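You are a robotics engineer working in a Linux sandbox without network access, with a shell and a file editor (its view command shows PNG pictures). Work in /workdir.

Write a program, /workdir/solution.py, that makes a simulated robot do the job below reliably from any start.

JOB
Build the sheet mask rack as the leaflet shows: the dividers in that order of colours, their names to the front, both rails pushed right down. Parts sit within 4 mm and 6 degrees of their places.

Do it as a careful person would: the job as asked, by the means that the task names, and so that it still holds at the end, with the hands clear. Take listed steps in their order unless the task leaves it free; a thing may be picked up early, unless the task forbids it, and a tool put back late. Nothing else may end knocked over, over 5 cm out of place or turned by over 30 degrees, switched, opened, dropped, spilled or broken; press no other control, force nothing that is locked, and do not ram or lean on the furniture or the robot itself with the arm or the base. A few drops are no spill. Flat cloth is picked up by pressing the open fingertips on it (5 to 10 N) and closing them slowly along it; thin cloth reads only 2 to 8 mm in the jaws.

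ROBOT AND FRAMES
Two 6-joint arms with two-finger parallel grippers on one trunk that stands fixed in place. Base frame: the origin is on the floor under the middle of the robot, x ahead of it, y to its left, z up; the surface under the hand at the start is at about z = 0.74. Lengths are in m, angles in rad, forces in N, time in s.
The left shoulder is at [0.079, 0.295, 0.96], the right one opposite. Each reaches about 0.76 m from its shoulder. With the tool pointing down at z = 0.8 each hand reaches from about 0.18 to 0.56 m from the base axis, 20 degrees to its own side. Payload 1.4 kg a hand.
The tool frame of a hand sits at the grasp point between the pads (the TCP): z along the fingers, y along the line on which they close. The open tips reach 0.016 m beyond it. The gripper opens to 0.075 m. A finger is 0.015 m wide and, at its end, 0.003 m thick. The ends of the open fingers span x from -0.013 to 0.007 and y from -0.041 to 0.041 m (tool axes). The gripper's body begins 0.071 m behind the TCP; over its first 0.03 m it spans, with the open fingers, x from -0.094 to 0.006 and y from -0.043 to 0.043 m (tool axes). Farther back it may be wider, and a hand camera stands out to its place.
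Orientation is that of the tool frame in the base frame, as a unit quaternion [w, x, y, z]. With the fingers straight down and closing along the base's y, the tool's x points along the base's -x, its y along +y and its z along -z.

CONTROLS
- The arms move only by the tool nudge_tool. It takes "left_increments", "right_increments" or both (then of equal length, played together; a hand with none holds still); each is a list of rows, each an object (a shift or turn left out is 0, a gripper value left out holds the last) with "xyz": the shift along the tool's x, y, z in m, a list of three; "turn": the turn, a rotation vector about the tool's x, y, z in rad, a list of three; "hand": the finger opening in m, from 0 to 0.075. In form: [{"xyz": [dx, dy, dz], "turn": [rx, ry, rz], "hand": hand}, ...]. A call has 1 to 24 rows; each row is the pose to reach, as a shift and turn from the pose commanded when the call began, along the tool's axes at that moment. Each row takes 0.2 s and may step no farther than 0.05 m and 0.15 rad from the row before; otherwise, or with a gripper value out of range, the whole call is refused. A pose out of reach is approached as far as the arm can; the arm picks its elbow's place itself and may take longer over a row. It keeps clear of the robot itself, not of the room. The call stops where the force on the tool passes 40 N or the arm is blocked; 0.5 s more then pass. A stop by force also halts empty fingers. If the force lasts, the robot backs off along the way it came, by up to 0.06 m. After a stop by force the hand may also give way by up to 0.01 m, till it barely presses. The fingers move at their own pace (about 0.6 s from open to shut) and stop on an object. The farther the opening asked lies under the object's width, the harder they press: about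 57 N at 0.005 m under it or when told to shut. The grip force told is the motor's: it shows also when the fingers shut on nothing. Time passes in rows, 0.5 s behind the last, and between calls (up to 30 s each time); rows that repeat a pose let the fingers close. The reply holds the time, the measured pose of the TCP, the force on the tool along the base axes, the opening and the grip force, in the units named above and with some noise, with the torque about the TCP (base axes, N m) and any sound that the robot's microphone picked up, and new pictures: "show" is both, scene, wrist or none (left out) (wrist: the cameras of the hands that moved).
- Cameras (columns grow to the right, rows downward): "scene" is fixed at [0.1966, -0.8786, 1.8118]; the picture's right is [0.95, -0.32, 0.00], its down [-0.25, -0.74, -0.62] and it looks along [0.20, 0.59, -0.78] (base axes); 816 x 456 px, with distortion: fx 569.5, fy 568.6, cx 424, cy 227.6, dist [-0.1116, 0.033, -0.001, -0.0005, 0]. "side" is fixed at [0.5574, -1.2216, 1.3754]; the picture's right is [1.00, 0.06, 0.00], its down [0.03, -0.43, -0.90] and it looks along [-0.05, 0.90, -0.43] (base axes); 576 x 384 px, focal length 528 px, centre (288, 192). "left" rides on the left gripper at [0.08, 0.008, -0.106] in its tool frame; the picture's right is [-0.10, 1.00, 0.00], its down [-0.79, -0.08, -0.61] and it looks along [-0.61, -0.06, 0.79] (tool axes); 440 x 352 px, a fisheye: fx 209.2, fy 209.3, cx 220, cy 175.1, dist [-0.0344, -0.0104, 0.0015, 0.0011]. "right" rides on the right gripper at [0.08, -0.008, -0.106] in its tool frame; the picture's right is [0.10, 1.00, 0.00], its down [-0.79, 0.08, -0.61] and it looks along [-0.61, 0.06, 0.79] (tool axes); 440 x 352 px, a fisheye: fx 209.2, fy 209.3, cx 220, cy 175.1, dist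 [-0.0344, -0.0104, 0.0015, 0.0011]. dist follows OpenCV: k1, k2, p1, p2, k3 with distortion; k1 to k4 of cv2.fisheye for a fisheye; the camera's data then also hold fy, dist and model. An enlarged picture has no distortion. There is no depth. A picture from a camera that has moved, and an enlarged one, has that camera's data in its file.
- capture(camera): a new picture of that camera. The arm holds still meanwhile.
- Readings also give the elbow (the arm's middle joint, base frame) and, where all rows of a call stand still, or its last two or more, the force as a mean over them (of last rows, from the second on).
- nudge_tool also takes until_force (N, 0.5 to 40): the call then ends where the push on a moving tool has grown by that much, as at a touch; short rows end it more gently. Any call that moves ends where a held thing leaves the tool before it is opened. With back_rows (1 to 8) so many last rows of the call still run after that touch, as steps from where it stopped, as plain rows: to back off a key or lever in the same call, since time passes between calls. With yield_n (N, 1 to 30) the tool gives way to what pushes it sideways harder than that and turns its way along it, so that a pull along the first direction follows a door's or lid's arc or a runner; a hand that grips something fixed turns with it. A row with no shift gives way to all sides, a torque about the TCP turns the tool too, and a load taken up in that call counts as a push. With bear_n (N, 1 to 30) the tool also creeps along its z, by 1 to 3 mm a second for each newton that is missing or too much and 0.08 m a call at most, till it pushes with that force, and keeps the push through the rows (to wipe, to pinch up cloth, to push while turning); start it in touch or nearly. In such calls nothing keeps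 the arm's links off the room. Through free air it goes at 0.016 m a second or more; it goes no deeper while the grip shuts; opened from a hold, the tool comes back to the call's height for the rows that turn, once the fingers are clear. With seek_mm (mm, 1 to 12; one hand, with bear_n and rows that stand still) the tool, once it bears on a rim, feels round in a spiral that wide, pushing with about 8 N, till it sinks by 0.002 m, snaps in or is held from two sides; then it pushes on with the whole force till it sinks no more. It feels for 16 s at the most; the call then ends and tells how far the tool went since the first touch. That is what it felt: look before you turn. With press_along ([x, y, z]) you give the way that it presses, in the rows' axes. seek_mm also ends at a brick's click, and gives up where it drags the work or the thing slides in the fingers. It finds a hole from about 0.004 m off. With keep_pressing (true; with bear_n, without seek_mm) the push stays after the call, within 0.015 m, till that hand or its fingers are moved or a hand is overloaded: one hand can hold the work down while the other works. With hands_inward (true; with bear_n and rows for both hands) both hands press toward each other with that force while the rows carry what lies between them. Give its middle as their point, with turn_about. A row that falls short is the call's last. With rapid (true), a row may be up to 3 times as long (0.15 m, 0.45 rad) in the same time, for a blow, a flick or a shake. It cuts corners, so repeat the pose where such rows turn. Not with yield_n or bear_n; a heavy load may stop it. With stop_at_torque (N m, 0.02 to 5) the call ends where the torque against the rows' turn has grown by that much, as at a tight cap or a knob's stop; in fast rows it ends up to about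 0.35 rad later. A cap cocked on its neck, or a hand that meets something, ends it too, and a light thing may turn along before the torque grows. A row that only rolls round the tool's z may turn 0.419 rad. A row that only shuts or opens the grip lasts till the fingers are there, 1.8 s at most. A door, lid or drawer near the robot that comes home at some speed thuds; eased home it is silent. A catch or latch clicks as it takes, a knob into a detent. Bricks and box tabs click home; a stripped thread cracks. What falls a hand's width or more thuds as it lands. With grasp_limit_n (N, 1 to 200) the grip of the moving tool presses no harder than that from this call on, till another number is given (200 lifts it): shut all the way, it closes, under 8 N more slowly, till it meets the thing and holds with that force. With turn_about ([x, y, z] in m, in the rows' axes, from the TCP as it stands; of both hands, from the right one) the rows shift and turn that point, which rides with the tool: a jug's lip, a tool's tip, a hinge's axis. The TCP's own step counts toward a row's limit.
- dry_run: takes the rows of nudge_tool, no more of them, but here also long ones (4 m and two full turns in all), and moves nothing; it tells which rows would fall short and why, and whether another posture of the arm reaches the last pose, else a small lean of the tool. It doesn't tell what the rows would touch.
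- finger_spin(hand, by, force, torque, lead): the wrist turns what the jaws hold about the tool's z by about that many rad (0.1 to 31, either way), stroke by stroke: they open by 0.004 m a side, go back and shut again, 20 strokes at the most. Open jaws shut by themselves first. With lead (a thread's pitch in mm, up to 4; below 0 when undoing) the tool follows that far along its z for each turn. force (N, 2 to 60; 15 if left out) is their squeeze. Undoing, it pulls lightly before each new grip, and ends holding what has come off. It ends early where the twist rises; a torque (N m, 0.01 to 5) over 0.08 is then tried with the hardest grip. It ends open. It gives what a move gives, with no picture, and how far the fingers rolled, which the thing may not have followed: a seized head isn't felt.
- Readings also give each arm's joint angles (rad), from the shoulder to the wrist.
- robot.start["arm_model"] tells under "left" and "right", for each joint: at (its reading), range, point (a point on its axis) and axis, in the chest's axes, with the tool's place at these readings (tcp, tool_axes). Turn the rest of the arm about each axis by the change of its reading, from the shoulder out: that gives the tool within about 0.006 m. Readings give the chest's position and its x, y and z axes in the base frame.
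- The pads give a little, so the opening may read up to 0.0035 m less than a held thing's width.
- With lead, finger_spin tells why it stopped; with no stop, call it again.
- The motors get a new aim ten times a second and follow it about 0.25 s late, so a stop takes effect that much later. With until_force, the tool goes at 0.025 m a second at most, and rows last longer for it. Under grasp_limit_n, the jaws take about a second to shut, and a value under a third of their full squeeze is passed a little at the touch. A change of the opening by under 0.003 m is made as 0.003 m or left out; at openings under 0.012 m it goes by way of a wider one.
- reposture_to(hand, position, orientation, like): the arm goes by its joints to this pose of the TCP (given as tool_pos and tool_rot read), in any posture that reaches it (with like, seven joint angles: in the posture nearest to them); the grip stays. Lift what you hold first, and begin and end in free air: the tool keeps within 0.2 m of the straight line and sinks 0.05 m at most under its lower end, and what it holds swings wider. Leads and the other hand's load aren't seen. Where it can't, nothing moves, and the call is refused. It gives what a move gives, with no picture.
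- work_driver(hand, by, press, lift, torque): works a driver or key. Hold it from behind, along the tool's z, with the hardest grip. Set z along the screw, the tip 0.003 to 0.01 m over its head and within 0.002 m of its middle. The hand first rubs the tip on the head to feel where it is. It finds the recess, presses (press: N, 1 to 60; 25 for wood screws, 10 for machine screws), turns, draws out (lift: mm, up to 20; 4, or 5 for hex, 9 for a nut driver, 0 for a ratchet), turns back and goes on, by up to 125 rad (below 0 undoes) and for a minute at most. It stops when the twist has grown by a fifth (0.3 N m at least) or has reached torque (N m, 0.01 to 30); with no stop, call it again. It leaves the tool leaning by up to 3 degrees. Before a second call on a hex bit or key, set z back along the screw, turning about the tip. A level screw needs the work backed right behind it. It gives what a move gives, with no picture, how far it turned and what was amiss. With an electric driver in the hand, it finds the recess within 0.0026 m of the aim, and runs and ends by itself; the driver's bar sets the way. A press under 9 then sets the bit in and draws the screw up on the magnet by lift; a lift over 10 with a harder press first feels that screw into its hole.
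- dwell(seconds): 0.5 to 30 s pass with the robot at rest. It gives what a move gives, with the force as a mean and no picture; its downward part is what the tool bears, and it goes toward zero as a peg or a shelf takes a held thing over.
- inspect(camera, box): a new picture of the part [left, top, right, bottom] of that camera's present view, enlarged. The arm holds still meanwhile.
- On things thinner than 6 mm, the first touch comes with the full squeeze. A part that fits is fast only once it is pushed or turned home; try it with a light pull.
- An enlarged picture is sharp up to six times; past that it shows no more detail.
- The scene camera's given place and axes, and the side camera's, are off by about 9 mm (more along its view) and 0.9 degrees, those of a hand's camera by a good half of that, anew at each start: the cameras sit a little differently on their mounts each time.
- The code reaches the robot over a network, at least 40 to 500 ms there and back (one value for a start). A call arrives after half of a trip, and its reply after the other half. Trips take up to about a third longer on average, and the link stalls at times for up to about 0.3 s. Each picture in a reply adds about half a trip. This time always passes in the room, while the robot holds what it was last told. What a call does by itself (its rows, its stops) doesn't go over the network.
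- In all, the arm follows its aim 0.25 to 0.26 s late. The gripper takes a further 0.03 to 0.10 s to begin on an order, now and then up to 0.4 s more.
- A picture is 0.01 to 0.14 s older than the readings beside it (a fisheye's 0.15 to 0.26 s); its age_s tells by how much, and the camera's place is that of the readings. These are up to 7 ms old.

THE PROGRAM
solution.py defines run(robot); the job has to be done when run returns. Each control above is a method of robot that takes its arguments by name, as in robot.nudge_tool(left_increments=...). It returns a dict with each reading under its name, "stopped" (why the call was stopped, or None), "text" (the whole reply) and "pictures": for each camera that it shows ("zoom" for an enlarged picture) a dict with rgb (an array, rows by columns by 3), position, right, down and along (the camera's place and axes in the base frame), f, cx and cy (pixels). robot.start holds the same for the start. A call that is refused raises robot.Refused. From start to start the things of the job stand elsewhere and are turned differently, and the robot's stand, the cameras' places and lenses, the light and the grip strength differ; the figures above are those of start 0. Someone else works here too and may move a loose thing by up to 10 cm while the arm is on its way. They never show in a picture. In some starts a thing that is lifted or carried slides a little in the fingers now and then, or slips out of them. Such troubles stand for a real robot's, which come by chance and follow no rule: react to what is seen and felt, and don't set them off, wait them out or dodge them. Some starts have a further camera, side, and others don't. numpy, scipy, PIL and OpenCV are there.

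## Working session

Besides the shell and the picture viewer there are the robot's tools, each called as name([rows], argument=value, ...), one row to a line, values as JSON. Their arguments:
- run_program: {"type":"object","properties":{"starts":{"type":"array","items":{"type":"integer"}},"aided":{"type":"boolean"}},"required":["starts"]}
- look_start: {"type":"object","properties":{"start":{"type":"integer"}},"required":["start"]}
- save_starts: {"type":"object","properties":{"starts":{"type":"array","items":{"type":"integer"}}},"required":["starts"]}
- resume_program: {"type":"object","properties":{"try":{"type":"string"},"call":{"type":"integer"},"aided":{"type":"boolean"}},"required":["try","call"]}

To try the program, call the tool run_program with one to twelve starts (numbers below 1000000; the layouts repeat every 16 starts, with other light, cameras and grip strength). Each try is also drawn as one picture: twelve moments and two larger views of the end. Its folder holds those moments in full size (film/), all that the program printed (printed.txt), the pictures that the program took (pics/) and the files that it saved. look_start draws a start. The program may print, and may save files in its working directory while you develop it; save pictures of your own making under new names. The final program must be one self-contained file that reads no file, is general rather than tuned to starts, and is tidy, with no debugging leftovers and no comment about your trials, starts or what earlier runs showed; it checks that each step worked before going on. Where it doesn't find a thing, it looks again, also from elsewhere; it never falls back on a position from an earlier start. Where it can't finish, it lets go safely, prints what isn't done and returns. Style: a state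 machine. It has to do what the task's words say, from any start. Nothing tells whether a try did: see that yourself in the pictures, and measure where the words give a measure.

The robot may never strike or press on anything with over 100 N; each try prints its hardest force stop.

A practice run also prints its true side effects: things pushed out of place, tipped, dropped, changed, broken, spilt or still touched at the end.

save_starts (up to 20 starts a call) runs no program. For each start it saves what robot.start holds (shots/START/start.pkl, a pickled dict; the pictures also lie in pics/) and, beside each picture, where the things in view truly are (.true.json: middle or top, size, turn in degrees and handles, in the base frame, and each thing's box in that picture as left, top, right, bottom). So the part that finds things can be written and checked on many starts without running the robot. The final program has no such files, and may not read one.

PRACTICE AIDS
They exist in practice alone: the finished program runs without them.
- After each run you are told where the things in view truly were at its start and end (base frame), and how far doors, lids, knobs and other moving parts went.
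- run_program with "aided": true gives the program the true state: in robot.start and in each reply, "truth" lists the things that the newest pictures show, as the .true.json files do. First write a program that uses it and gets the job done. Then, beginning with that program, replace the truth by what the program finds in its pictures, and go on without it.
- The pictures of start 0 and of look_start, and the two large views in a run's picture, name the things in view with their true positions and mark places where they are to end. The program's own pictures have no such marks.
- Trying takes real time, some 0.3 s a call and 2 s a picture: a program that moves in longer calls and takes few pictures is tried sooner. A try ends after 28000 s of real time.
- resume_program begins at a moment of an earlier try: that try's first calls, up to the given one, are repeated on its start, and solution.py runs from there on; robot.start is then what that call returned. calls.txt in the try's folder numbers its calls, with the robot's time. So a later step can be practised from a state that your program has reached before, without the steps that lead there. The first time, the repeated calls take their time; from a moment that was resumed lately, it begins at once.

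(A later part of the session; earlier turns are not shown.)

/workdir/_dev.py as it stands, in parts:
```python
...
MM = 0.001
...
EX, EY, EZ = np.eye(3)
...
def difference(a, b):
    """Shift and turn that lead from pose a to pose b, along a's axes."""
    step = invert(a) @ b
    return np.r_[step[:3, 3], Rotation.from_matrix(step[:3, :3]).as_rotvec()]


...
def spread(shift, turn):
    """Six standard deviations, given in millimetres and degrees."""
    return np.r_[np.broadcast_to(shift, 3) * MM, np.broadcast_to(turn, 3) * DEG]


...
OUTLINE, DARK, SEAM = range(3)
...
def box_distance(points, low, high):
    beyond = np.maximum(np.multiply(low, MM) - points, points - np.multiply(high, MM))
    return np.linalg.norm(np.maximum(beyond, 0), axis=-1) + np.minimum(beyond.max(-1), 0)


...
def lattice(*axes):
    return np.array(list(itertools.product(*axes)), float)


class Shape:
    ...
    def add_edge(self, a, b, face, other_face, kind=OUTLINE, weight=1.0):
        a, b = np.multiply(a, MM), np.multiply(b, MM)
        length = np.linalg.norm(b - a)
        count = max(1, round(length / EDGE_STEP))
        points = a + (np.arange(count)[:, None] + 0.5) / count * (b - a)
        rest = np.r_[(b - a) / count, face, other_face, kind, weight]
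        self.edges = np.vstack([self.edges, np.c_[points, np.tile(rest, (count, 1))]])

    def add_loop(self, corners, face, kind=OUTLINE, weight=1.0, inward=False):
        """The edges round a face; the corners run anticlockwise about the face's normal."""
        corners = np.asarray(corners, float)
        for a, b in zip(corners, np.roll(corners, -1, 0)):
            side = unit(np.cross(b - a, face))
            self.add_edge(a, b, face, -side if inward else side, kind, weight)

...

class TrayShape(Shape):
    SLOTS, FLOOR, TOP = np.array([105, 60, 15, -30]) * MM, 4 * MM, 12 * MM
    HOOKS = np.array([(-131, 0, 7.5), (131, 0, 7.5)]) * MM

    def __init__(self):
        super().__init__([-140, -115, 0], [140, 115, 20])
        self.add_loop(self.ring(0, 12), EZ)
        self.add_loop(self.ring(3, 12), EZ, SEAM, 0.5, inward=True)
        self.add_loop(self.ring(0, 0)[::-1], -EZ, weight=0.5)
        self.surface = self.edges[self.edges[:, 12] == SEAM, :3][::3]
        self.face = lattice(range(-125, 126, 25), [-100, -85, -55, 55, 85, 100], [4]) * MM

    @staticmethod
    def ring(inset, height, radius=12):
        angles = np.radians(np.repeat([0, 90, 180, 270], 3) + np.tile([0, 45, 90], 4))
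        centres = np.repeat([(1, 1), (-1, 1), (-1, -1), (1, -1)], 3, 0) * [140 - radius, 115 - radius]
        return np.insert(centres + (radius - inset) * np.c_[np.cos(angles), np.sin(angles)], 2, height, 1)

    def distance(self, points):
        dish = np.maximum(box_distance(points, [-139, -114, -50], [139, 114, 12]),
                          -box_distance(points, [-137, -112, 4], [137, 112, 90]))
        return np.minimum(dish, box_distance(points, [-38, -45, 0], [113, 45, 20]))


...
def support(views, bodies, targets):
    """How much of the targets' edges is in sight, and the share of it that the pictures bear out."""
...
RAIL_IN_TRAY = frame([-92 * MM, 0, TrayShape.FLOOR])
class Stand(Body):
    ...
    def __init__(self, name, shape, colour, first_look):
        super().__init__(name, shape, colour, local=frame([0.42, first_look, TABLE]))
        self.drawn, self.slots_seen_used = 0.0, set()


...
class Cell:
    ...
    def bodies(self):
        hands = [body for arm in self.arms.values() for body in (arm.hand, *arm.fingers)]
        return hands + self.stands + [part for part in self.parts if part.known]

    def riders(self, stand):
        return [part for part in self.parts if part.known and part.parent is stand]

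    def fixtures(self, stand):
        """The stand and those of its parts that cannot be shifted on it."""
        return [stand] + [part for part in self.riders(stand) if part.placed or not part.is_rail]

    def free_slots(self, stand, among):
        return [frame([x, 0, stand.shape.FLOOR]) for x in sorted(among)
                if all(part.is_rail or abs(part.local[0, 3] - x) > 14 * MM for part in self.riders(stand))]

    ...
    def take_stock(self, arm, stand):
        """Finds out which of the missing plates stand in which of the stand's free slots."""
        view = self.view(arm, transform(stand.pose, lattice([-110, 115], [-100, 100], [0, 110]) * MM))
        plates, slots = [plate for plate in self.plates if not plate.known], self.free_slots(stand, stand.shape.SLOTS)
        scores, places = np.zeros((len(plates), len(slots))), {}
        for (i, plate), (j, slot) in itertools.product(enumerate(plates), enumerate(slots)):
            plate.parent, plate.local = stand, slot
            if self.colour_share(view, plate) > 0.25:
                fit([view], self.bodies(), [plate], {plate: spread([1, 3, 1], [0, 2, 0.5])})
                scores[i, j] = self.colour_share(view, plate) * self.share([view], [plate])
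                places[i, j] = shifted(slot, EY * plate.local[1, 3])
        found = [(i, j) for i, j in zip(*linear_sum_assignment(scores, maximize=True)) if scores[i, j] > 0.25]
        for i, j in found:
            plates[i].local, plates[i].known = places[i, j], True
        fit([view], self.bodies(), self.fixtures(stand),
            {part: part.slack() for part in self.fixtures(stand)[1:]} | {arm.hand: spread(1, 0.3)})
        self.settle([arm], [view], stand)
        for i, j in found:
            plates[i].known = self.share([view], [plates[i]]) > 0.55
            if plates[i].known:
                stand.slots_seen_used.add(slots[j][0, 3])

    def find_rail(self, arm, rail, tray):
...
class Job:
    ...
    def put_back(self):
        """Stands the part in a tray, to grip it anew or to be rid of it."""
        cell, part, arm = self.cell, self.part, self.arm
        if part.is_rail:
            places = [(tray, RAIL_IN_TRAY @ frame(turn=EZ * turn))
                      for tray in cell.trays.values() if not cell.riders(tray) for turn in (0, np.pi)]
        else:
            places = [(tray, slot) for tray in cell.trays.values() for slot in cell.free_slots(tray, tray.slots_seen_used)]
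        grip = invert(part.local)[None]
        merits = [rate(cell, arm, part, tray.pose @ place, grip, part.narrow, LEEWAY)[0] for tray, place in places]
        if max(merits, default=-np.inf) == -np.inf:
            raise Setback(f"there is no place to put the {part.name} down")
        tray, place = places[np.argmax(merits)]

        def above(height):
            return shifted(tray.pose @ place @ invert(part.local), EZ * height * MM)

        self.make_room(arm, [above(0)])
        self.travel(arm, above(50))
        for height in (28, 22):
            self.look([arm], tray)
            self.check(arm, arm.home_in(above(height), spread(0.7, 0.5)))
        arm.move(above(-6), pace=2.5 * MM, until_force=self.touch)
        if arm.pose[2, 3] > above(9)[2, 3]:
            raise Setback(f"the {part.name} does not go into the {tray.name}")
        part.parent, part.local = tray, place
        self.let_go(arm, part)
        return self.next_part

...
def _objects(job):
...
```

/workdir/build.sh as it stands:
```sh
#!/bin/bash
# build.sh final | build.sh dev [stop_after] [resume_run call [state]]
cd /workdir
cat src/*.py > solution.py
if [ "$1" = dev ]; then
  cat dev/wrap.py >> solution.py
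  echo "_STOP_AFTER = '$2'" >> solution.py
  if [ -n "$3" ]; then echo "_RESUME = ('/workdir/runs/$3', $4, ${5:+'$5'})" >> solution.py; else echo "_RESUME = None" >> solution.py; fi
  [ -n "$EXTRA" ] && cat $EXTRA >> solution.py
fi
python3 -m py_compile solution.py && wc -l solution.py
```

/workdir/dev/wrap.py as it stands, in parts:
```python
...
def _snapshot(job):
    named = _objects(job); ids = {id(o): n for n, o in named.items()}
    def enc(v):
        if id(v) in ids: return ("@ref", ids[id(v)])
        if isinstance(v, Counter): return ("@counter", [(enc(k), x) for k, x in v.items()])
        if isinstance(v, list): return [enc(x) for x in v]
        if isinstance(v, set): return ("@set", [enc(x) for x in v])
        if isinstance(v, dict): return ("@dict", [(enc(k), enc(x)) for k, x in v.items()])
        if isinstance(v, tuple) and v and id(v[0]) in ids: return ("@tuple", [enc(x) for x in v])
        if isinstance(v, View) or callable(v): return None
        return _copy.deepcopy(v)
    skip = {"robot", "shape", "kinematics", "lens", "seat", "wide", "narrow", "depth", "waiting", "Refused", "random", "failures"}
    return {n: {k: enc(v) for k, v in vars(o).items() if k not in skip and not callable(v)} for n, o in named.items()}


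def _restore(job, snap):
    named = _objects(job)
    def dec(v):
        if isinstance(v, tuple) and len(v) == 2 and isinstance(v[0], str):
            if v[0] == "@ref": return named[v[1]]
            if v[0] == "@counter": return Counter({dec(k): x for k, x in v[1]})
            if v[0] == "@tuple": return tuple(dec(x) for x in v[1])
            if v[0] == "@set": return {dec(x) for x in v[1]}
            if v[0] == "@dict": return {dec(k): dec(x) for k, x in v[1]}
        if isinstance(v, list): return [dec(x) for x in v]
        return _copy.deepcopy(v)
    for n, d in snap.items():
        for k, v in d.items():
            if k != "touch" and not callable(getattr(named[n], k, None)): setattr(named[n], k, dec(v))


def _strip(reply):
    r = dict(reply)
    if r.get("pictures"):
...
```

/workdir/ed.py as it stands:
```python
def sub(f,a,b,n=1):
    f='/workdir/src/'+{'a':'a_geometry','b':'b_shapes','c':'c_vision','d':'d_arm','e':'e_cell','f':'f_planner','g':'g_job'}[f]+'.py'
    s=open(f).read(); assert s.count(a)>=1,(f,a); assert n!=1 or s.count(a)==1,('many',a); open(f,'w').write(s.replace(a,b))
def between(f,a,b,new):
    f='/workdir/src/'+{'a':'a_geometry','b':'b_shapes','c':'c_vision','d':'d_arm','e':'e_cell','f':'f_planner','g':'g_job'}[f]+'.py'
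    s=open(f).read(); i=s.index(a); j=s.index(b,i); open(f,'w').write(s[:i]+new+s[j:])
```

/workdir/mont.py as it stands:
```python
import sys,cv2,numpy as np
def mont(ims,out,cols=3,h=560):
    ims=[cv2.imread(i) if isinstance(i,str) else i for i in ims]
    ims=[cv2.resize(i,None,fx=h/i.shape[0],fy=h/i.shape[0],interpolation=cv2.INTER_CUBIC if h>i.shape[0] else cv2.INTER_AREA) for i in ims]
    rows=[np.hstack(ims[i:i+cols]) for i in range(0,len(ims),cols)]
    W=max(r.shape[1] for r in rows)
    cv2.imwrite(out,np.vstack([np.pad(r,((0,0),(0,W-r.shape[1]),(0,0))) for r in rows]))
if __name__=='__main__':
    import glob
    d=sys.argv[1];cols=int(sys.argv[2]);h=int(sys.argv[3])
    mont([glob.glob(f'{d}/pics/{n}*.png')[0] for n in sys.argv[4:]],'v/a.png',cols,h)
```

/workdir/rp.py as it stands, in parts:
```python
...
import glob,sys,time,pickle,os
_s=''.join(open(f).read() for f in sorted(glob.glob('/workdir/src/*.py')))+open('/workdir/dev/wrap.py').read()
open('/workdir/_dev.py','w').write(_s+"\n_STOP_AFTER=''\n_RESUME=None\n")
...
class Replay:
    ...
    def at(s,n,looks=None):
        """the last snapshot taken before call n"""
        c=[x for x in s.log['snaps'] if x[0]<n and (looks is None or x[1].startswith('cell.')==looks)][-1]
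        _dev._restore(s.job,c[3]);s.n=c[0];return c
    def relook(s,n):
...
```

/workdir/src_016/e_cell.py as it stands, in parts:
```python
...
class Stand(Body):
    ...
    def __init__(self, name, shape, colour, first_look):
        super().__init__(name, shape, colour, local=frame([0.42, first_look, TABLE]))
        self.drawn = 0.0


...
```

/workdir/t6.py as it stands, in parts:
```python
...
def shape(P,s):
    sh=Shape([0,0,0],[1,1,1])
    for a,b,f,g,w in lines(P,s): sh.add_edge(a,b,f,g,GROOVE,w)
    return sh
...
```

View /workdir/v/a.png

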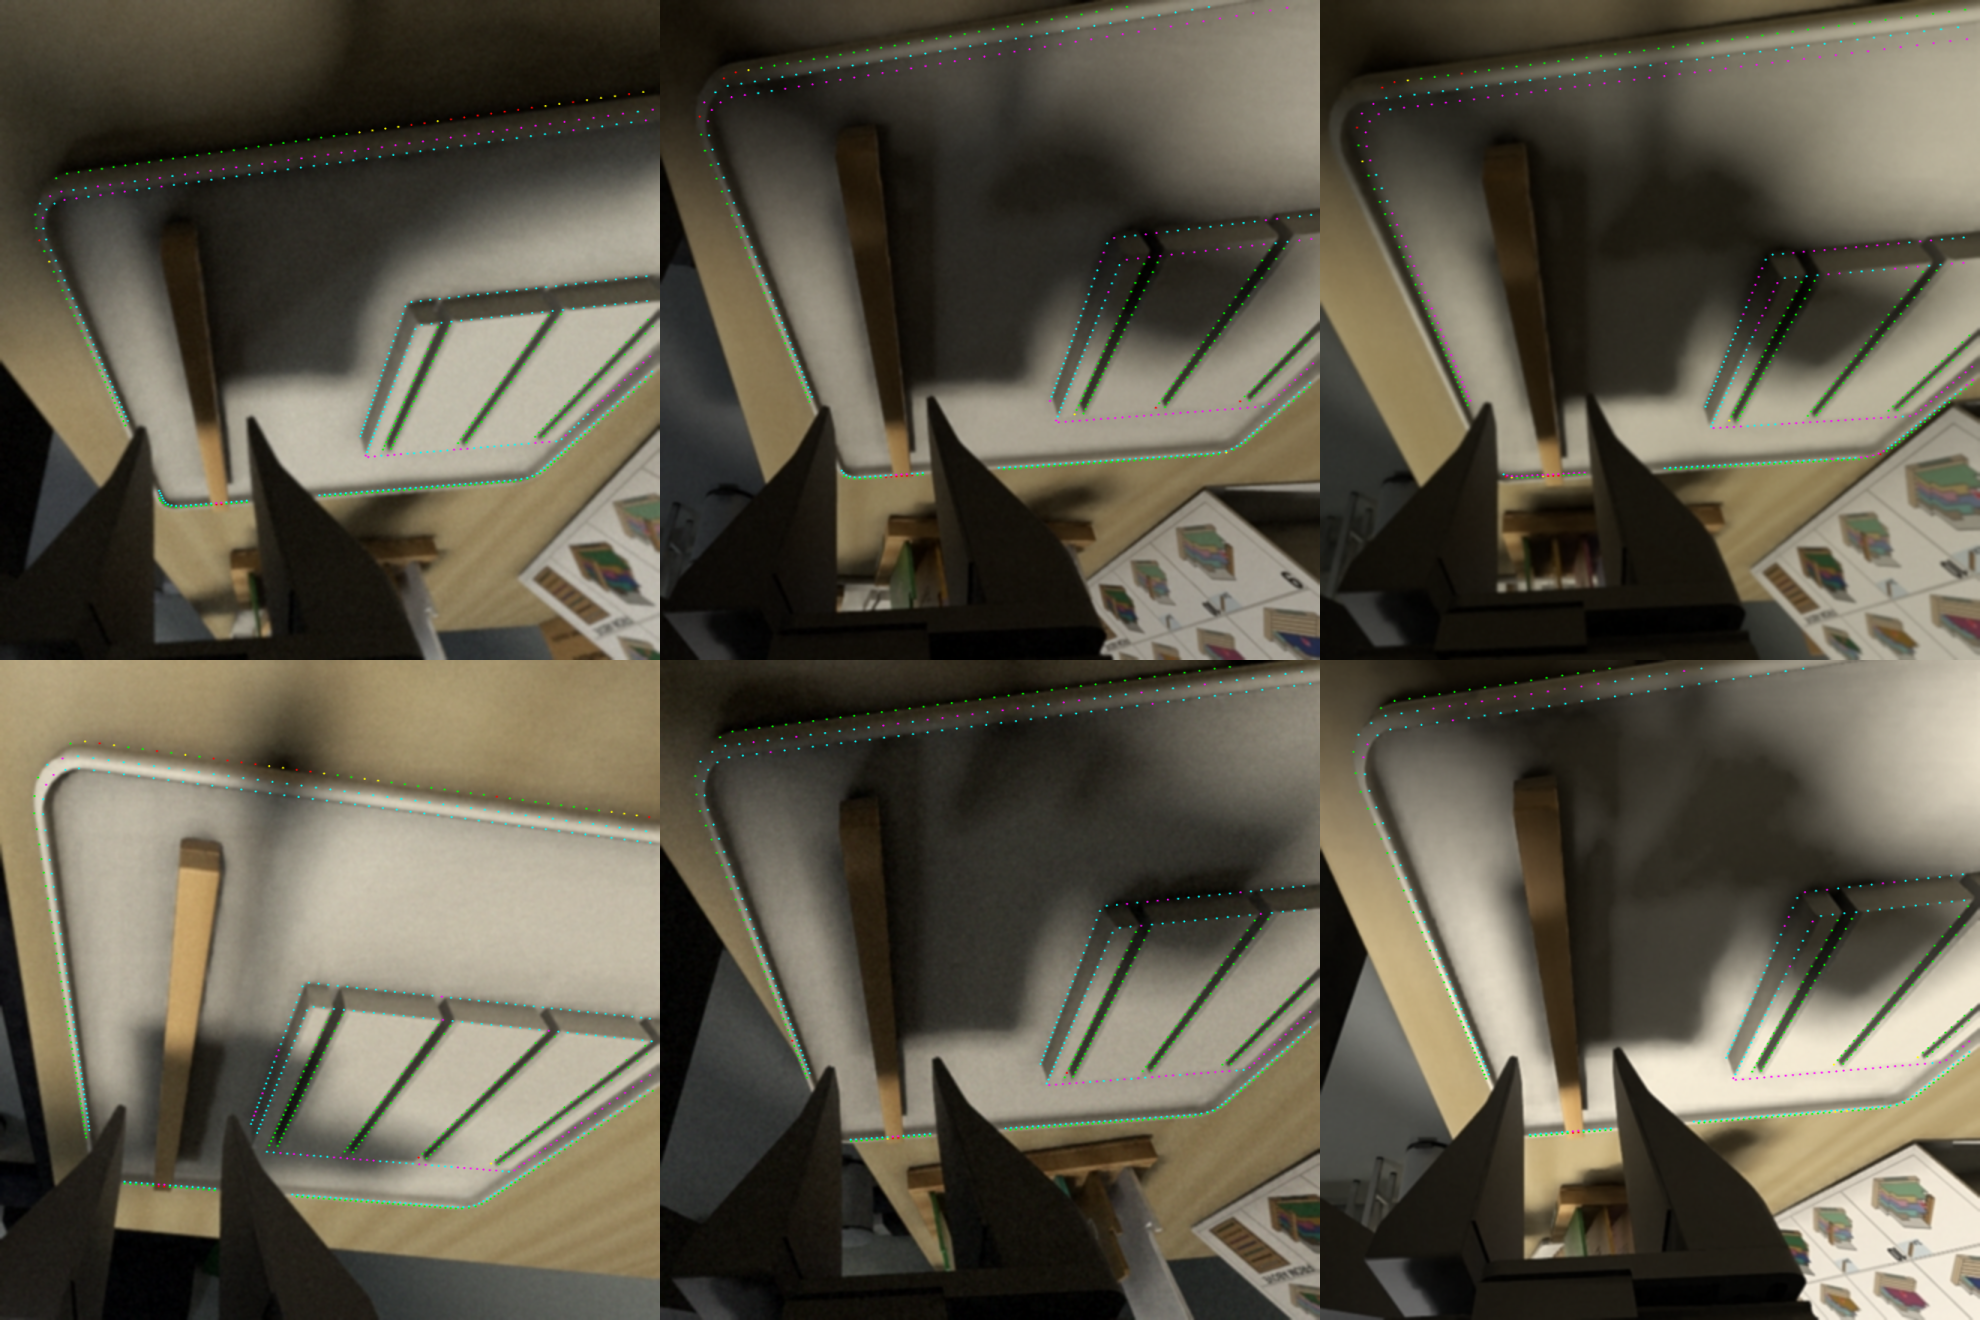

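```bash
cd /workdir && cat rp.py && python3 - <<'E'
from ed import *
between('b','class TrayShape(Shape):','    @staticmethod\n    def ring','''class TrayShape(Shape):
    """A tray with its slotted block, which is taken to span the slots that were seen in use."""

    SLOTS, FLOOR, TOP = np.array([105, 60, 15, -30]) * MM, 4 * MM, 12 * MM
    HOOKS = np.array([(-131, 0, 7.5), (131, 0, 7.5)]) * MM

    def __init__(self, used=frozenset()):
        super().__init__([-140, -115, 0], [140, 115, 20])
        self.used = used
        self.add_loop(self.ring(0, 12), EZ)
        self.add_loop(self.ring(2.5, 12), EZ, SEAM, 0.5, inward=True)
        self.add_loop(self.ring(0, 0)[::-1], -EZ, weight=0.5)
        self.surface = self.edges[self.edges[:, 12] == SEAM, :3][::3]
        self.face = lattice(range(-125, 126, 25), [-100, -85, -60, 60, 85, 100], [4]) * MM
        front, back = min(used or self.SLOTS) / MM - 13, max(used or self.SLOTS) / MM + 13
        self.block = [front, -51, 0], [back, 51, 16.8]
        for height in (4, 19) if used else ():
            self.add_loop([(back, 51, height), (front, 51, height), (front, -51, height), (back, -51, height)], EZ, SEAM)
        for x, side in itertools.product(used, (-1, 1)):
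            wall = x / MM + side * 2.5
            self.add_edge([wall, -49, 17], [wall, 49, 17], EZ, -side * EX, DARK)

''')
sub('b','box_distance(points, [-38, -45, 0], [113, 45, 20]))','box_distance(points, *self.block))')
sub('e','''        self.drawn, self.slots_seen_used = 0.0, set()
''','''        self.drawn = 0.0
''')
sub('e','''            if plates[i].known:
                stand.slots_seen_used.add(slots[j][0, 3])
''','''            if plates[i].known and stand is not self.base:
                stand.shape = TrayShape(stand.shape.used | {slots[j][0, 3]})
''')
sub('g','cell.free_slots(tray, tray.slots_seen_used)','cell.free_slots(tray, tray.shape.used)')
s=open('dev/wrap.py').read()
s=s.replace('''    return {n: {k: enc(v) for k, v in vars(o).items() if k not in skip and not callable(v)} for n, o in named.items()}
''','''    snap = {n: {k: enc(v) for k, v in vars(o).items() if k not in skip and not callable(v)} for n, o in named.items()}
    for t in job.cell.trays.values():
        snap[t.name]["slots_seen_used"] = enc(set(t.shape.used))
    return snap
''')
s=s.replace('''setattr(named[n], k, dec(v))
''','''setattr(named[n], k, dec(v))
    for t in job.cell.trays.values():
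        used = frozenset(vars(t).pop("slots_seen_used", ()))
        if used != t.shape.used: t.shape = TrayShape(used)
''')
open('dev/wrap.py','w').write(s)
E
./build.sh dev
```

```text
"""offline replay of looks. python3 rp.py RUN call... -> v/a.png with overlays of the re-run looks that contain those calls"""
import glob,sys,time,pickle,os
_s=''.join(open(f).read() for f in sorted(glob.glob('/workdir/src/*.py')))+open('/workdir/dev/wrap.py').read()
open('/workdir/_dev.py','w').write(_s+"\n_STOP_AFTER=''\n_RESUME=None\n")
import _dev
from _dev import *
from mont import mont
def rundir(r): return sorted(glob.glob(f'/workdir/runs/{r}*'))[0]
class Replay:
    class Refused(Exception): pass
    def __init__(s,run):
        s.dir=rundir(run);s.log=pickle.load(open(s.dir+'/log.pkl','rb'));s.start=s.log['start'];s.n=0
        for k in('left','right'): s.start['pictures'][k]['rgb']=np.zeros((352,440,3),np.uint8)
        s.job=Job(s);s.cell=s.job.cell
        keys=[(n,k) for n,(_,_,r) in sorted(s.log['calls'].items()) for k in sorted(r.get('pictures') or {})]
        files=sorted(glob.glob(s.dir+'/pics/*.png'),key=lambda f:(int(os.path.basename(f).split('_')[0]),f))
        s.files=dict(zip(keys,files[len(files)-len(keys):]))
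    def reply(s,n):
        name,kw,r=s.log['calls'][n];r=dict(r)
        if r.get('pictures'):
            r['pictures']={k:dict(p,rgb=cv2.imread(s.files[n,k])[:,:,::-1].copy()) for k,p in r['pictures'].items()}
        return r
    def __getattr__(s,name):
        def call(**kw):
            s.n+=1;assert s.log['calls'][s.n][0]==name,(s.n,name,s.log['calls'][s.n][0]);return s.reply(s.n)
        return call
    def at(s,n,looks=None):
        """the last snapshot taken before call n"""
        c=[x for x in s.log['snaps'] if x[0]<n and (looks is None or x[1].startswith('cell.')==looks)][-1]
        _dev._restore(s.job,c[3]);s.n=c[0];return c
    def relook(s,n):
        c=s.at(n,True);O=_dev._objects(s.job)
        dec=lambda v:[dec(x) for x in v] if isinstance(v,list) else O[v[1]] if isinstance(v,tuple) and v[0]=='@ref' else v
        a,k=c[2];views=[];view=s.cell.view
        def spy(*b,**c): views.append(view(*b,**c));return views[-1]
        s.cell.view=spy
        try: res=getattr(s.cell,c[1][5:])(*[dec(x) for x in a],**k)
        finally: del s.cell.view
        return c[1],res,views
    def overlay(self,v,**k):
        B=self.cell.bodies();return _dev._draw(v,B,[b for b in B if not isinstance(b.shape,PalmShape) and not (isinstance(b.shape,FingerShape) and b.parent is not v.camera.parent)],**k)
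if __name__=='__main__':
    R=Replay(sys.argv[1]);ims=[]
    for n in map(int,sys.argv[2:]):
        name,res,views=R.relook(n);print(n,name,bool(res))
        ims+=[R.overlay(v) for v in views]
    mont(ims,'/workdir/v/a.png',2 if len(ims)<5 else 3,760 if len(ims)<5 else 600)
2208 solution.py
```

```bash
cd /workdir && cat > t29.py <<'E'
import sys,rp
from rp import *
for run in sys.argv[1:]:
    R=Replay(run);S=R.log['snaps'];out=[];sh=[]
    for i,a in enumerate(S):
        if a[1]!='cell.look' or 'tray' not in a[2][0][1][1]: continue
        O=rp._dev._objects(R.job);tray=O[a[2][0][1][1]];arm=O[a[2][0][0][0][1]]
        R.at(a[0]+1,True);rails=[r for r in R.cell.riders(tray) if r.is_rail]
        name,res,views=R.relook(a[0]+1);c=R.cell
        s=support(views,c.bodies(),c.fixtures(tray));sh.append(s[1])
        msg='%d %s %s n%d [%.0f %.2f]'%(a[0]+1,tray.name[0],'ok' if res else 'FAIL',len(c.fixtures(tray))-1,*s)
        bad=not res or s[1]<.8
        for r in rails:
            q=support(views,c.bodies(),[r]);msg+=' rail %.0f %.2f'%q+str((difference(RAIL_IN_TRAY,r.local)/spread(1,1))[[0,1,5]].round(1));bad|=q[0]>20 and q[1]<.75
        if bad or len(c.fixtures(tray))==1: print(msg)
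    print(run,len(sh),'mean',np.mean(sh).round(3))
E
export OMP_NUM_THREADS=1; (python3 t29.py 020_start19 020_start24 > /tmp/o1 &  sleep 3; python3 t29.py 020_start7 020_start10 > /tmp/o2; wait); cat /tmp/o1 /tmp/o2
```

```text
117 r ok n3 [575 0.79] rail 110 0.84[-7.3  0.8 -0.3]
119 r ok n3 [516 0.71] rail 57 0.74[-7.8  1.2  0. ]
181 r ok n2 [514 0.90] rail 135 0.32[-3.9  3.   0.2]
259 r ok n1 [427 0.75]
303 l ok n0 [291 0.90] rail 92 0.95[-0.2  1.7 -0.7]
305 l ok n0 [268 0.89] rail 91 0.95[ 0.   4.  -0.7]
307 l ok n0 [220 0.89] rail 90 0.95[-4.6  0.7 -0.6]
374 r ok n0 [391 0.96]
458 r ok n0 [392 0.96] rail 122 0.98[ 0.2 -0.2 -0. ]
530 r ok n0 [396 0.96] rail 122 0.98[ 0.3 -0.1 -0.1]
601 r ok n0 [397 0.96] rail 122 0.97[ 0.3 -0.2 -0.1]
020_start19 28 mean 0.88
260 l ok n1 [384 0.85] rail 95 0.66[ 2.6  2.2 -0.5]
335 l ok n0 [264 0.92] rail 101 0.96[ 0.4  0.5 -0.1]
337 l ok n0 [252 0.92] rail 105 0.93[0.4 3.9 0. ]
339 l ok n0 [179 0.91] rail 106 0.97[ 0.3  0.6 -0.3]
382 r ok n0 [330 0.90] rail 93 0.95[ 0.5 -1.7  0.1]
384 r ok n0 [301 0.84] rail 90 0.96[-2.7 -0.  -0.4]
386 r ok n0 [246 0.90] rail 78 0.93[ 0.5 -1.5  0.2]
020_start24 31 mean 0.907
341 l ok n1 [378 0.85] rail 91 0.61[2.8 7.1 1. ]
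438 l ok n0 [272 0.89] rail 102 0.67[-11.6  -0.7  -0. ]
440 l ok n0 [245 0.90] rail 127 0.35[-12.2  -5.3   0.2]
447 r ok n0 [400 0.98] rail 126 0.97[-0.9 -0.1  0. ]
455 l ok n0 [324 0.96]
462 l ok n0 [282 0.94] rail 100 0.98[ 0.4  1.  -0.3]
464 l ok n0 [233 0.88] rail 101 0.93[-2.6  0.1  0.4]
466 l ok n0 [161 0.90] rail 90 0.90[ 0.9 -3.9 -0. ]
514 r ok n0 [364 0.91] rail 89 0.97[-0.6  0.5  0. ]
516 r ok n0 [342 0.91] rail 89 0.95[-0.6  0.5 -0.1]
518 r ok n0 [276 0.93] rail 90 0.94[-0.5  0.5 -0.1]
020_start7 39 mean 0.925
253 l ok n1 [310 0.84] rail 25 0.71[ 2.7  1.5 -0.6]
322 l ok n0 [273 0.94] rail 101 0.98[-0.   1.  -0.3]
324 l ok n0 [241 0.92] rail 85 0.95[ 0.1  0.8 -0.2]
326 l ok n0 [165 0.90] rail 78 0.89[ 0.3 -4.2  0.1]
370 r ok n0 [374 0.93] rail 105 0.96[0.2 1.2 0.2]
372 r ok n0 [356 0.93] rail 105 0.96[0.1 1.2 0. ]
374 r ok n0 [315 0.93] rail 106 0.93[-0.   1.1  0. ]
020_start10 27 mean 0.925
```

```bash
cd /workdir && python3 rp.py 020_start19 117 119 259 305 307 181
```

```text
117 cell.look True
119 cell.look True
259 cell.look True
305 cell.look True
307 cell.look True
181 cell.look True
```

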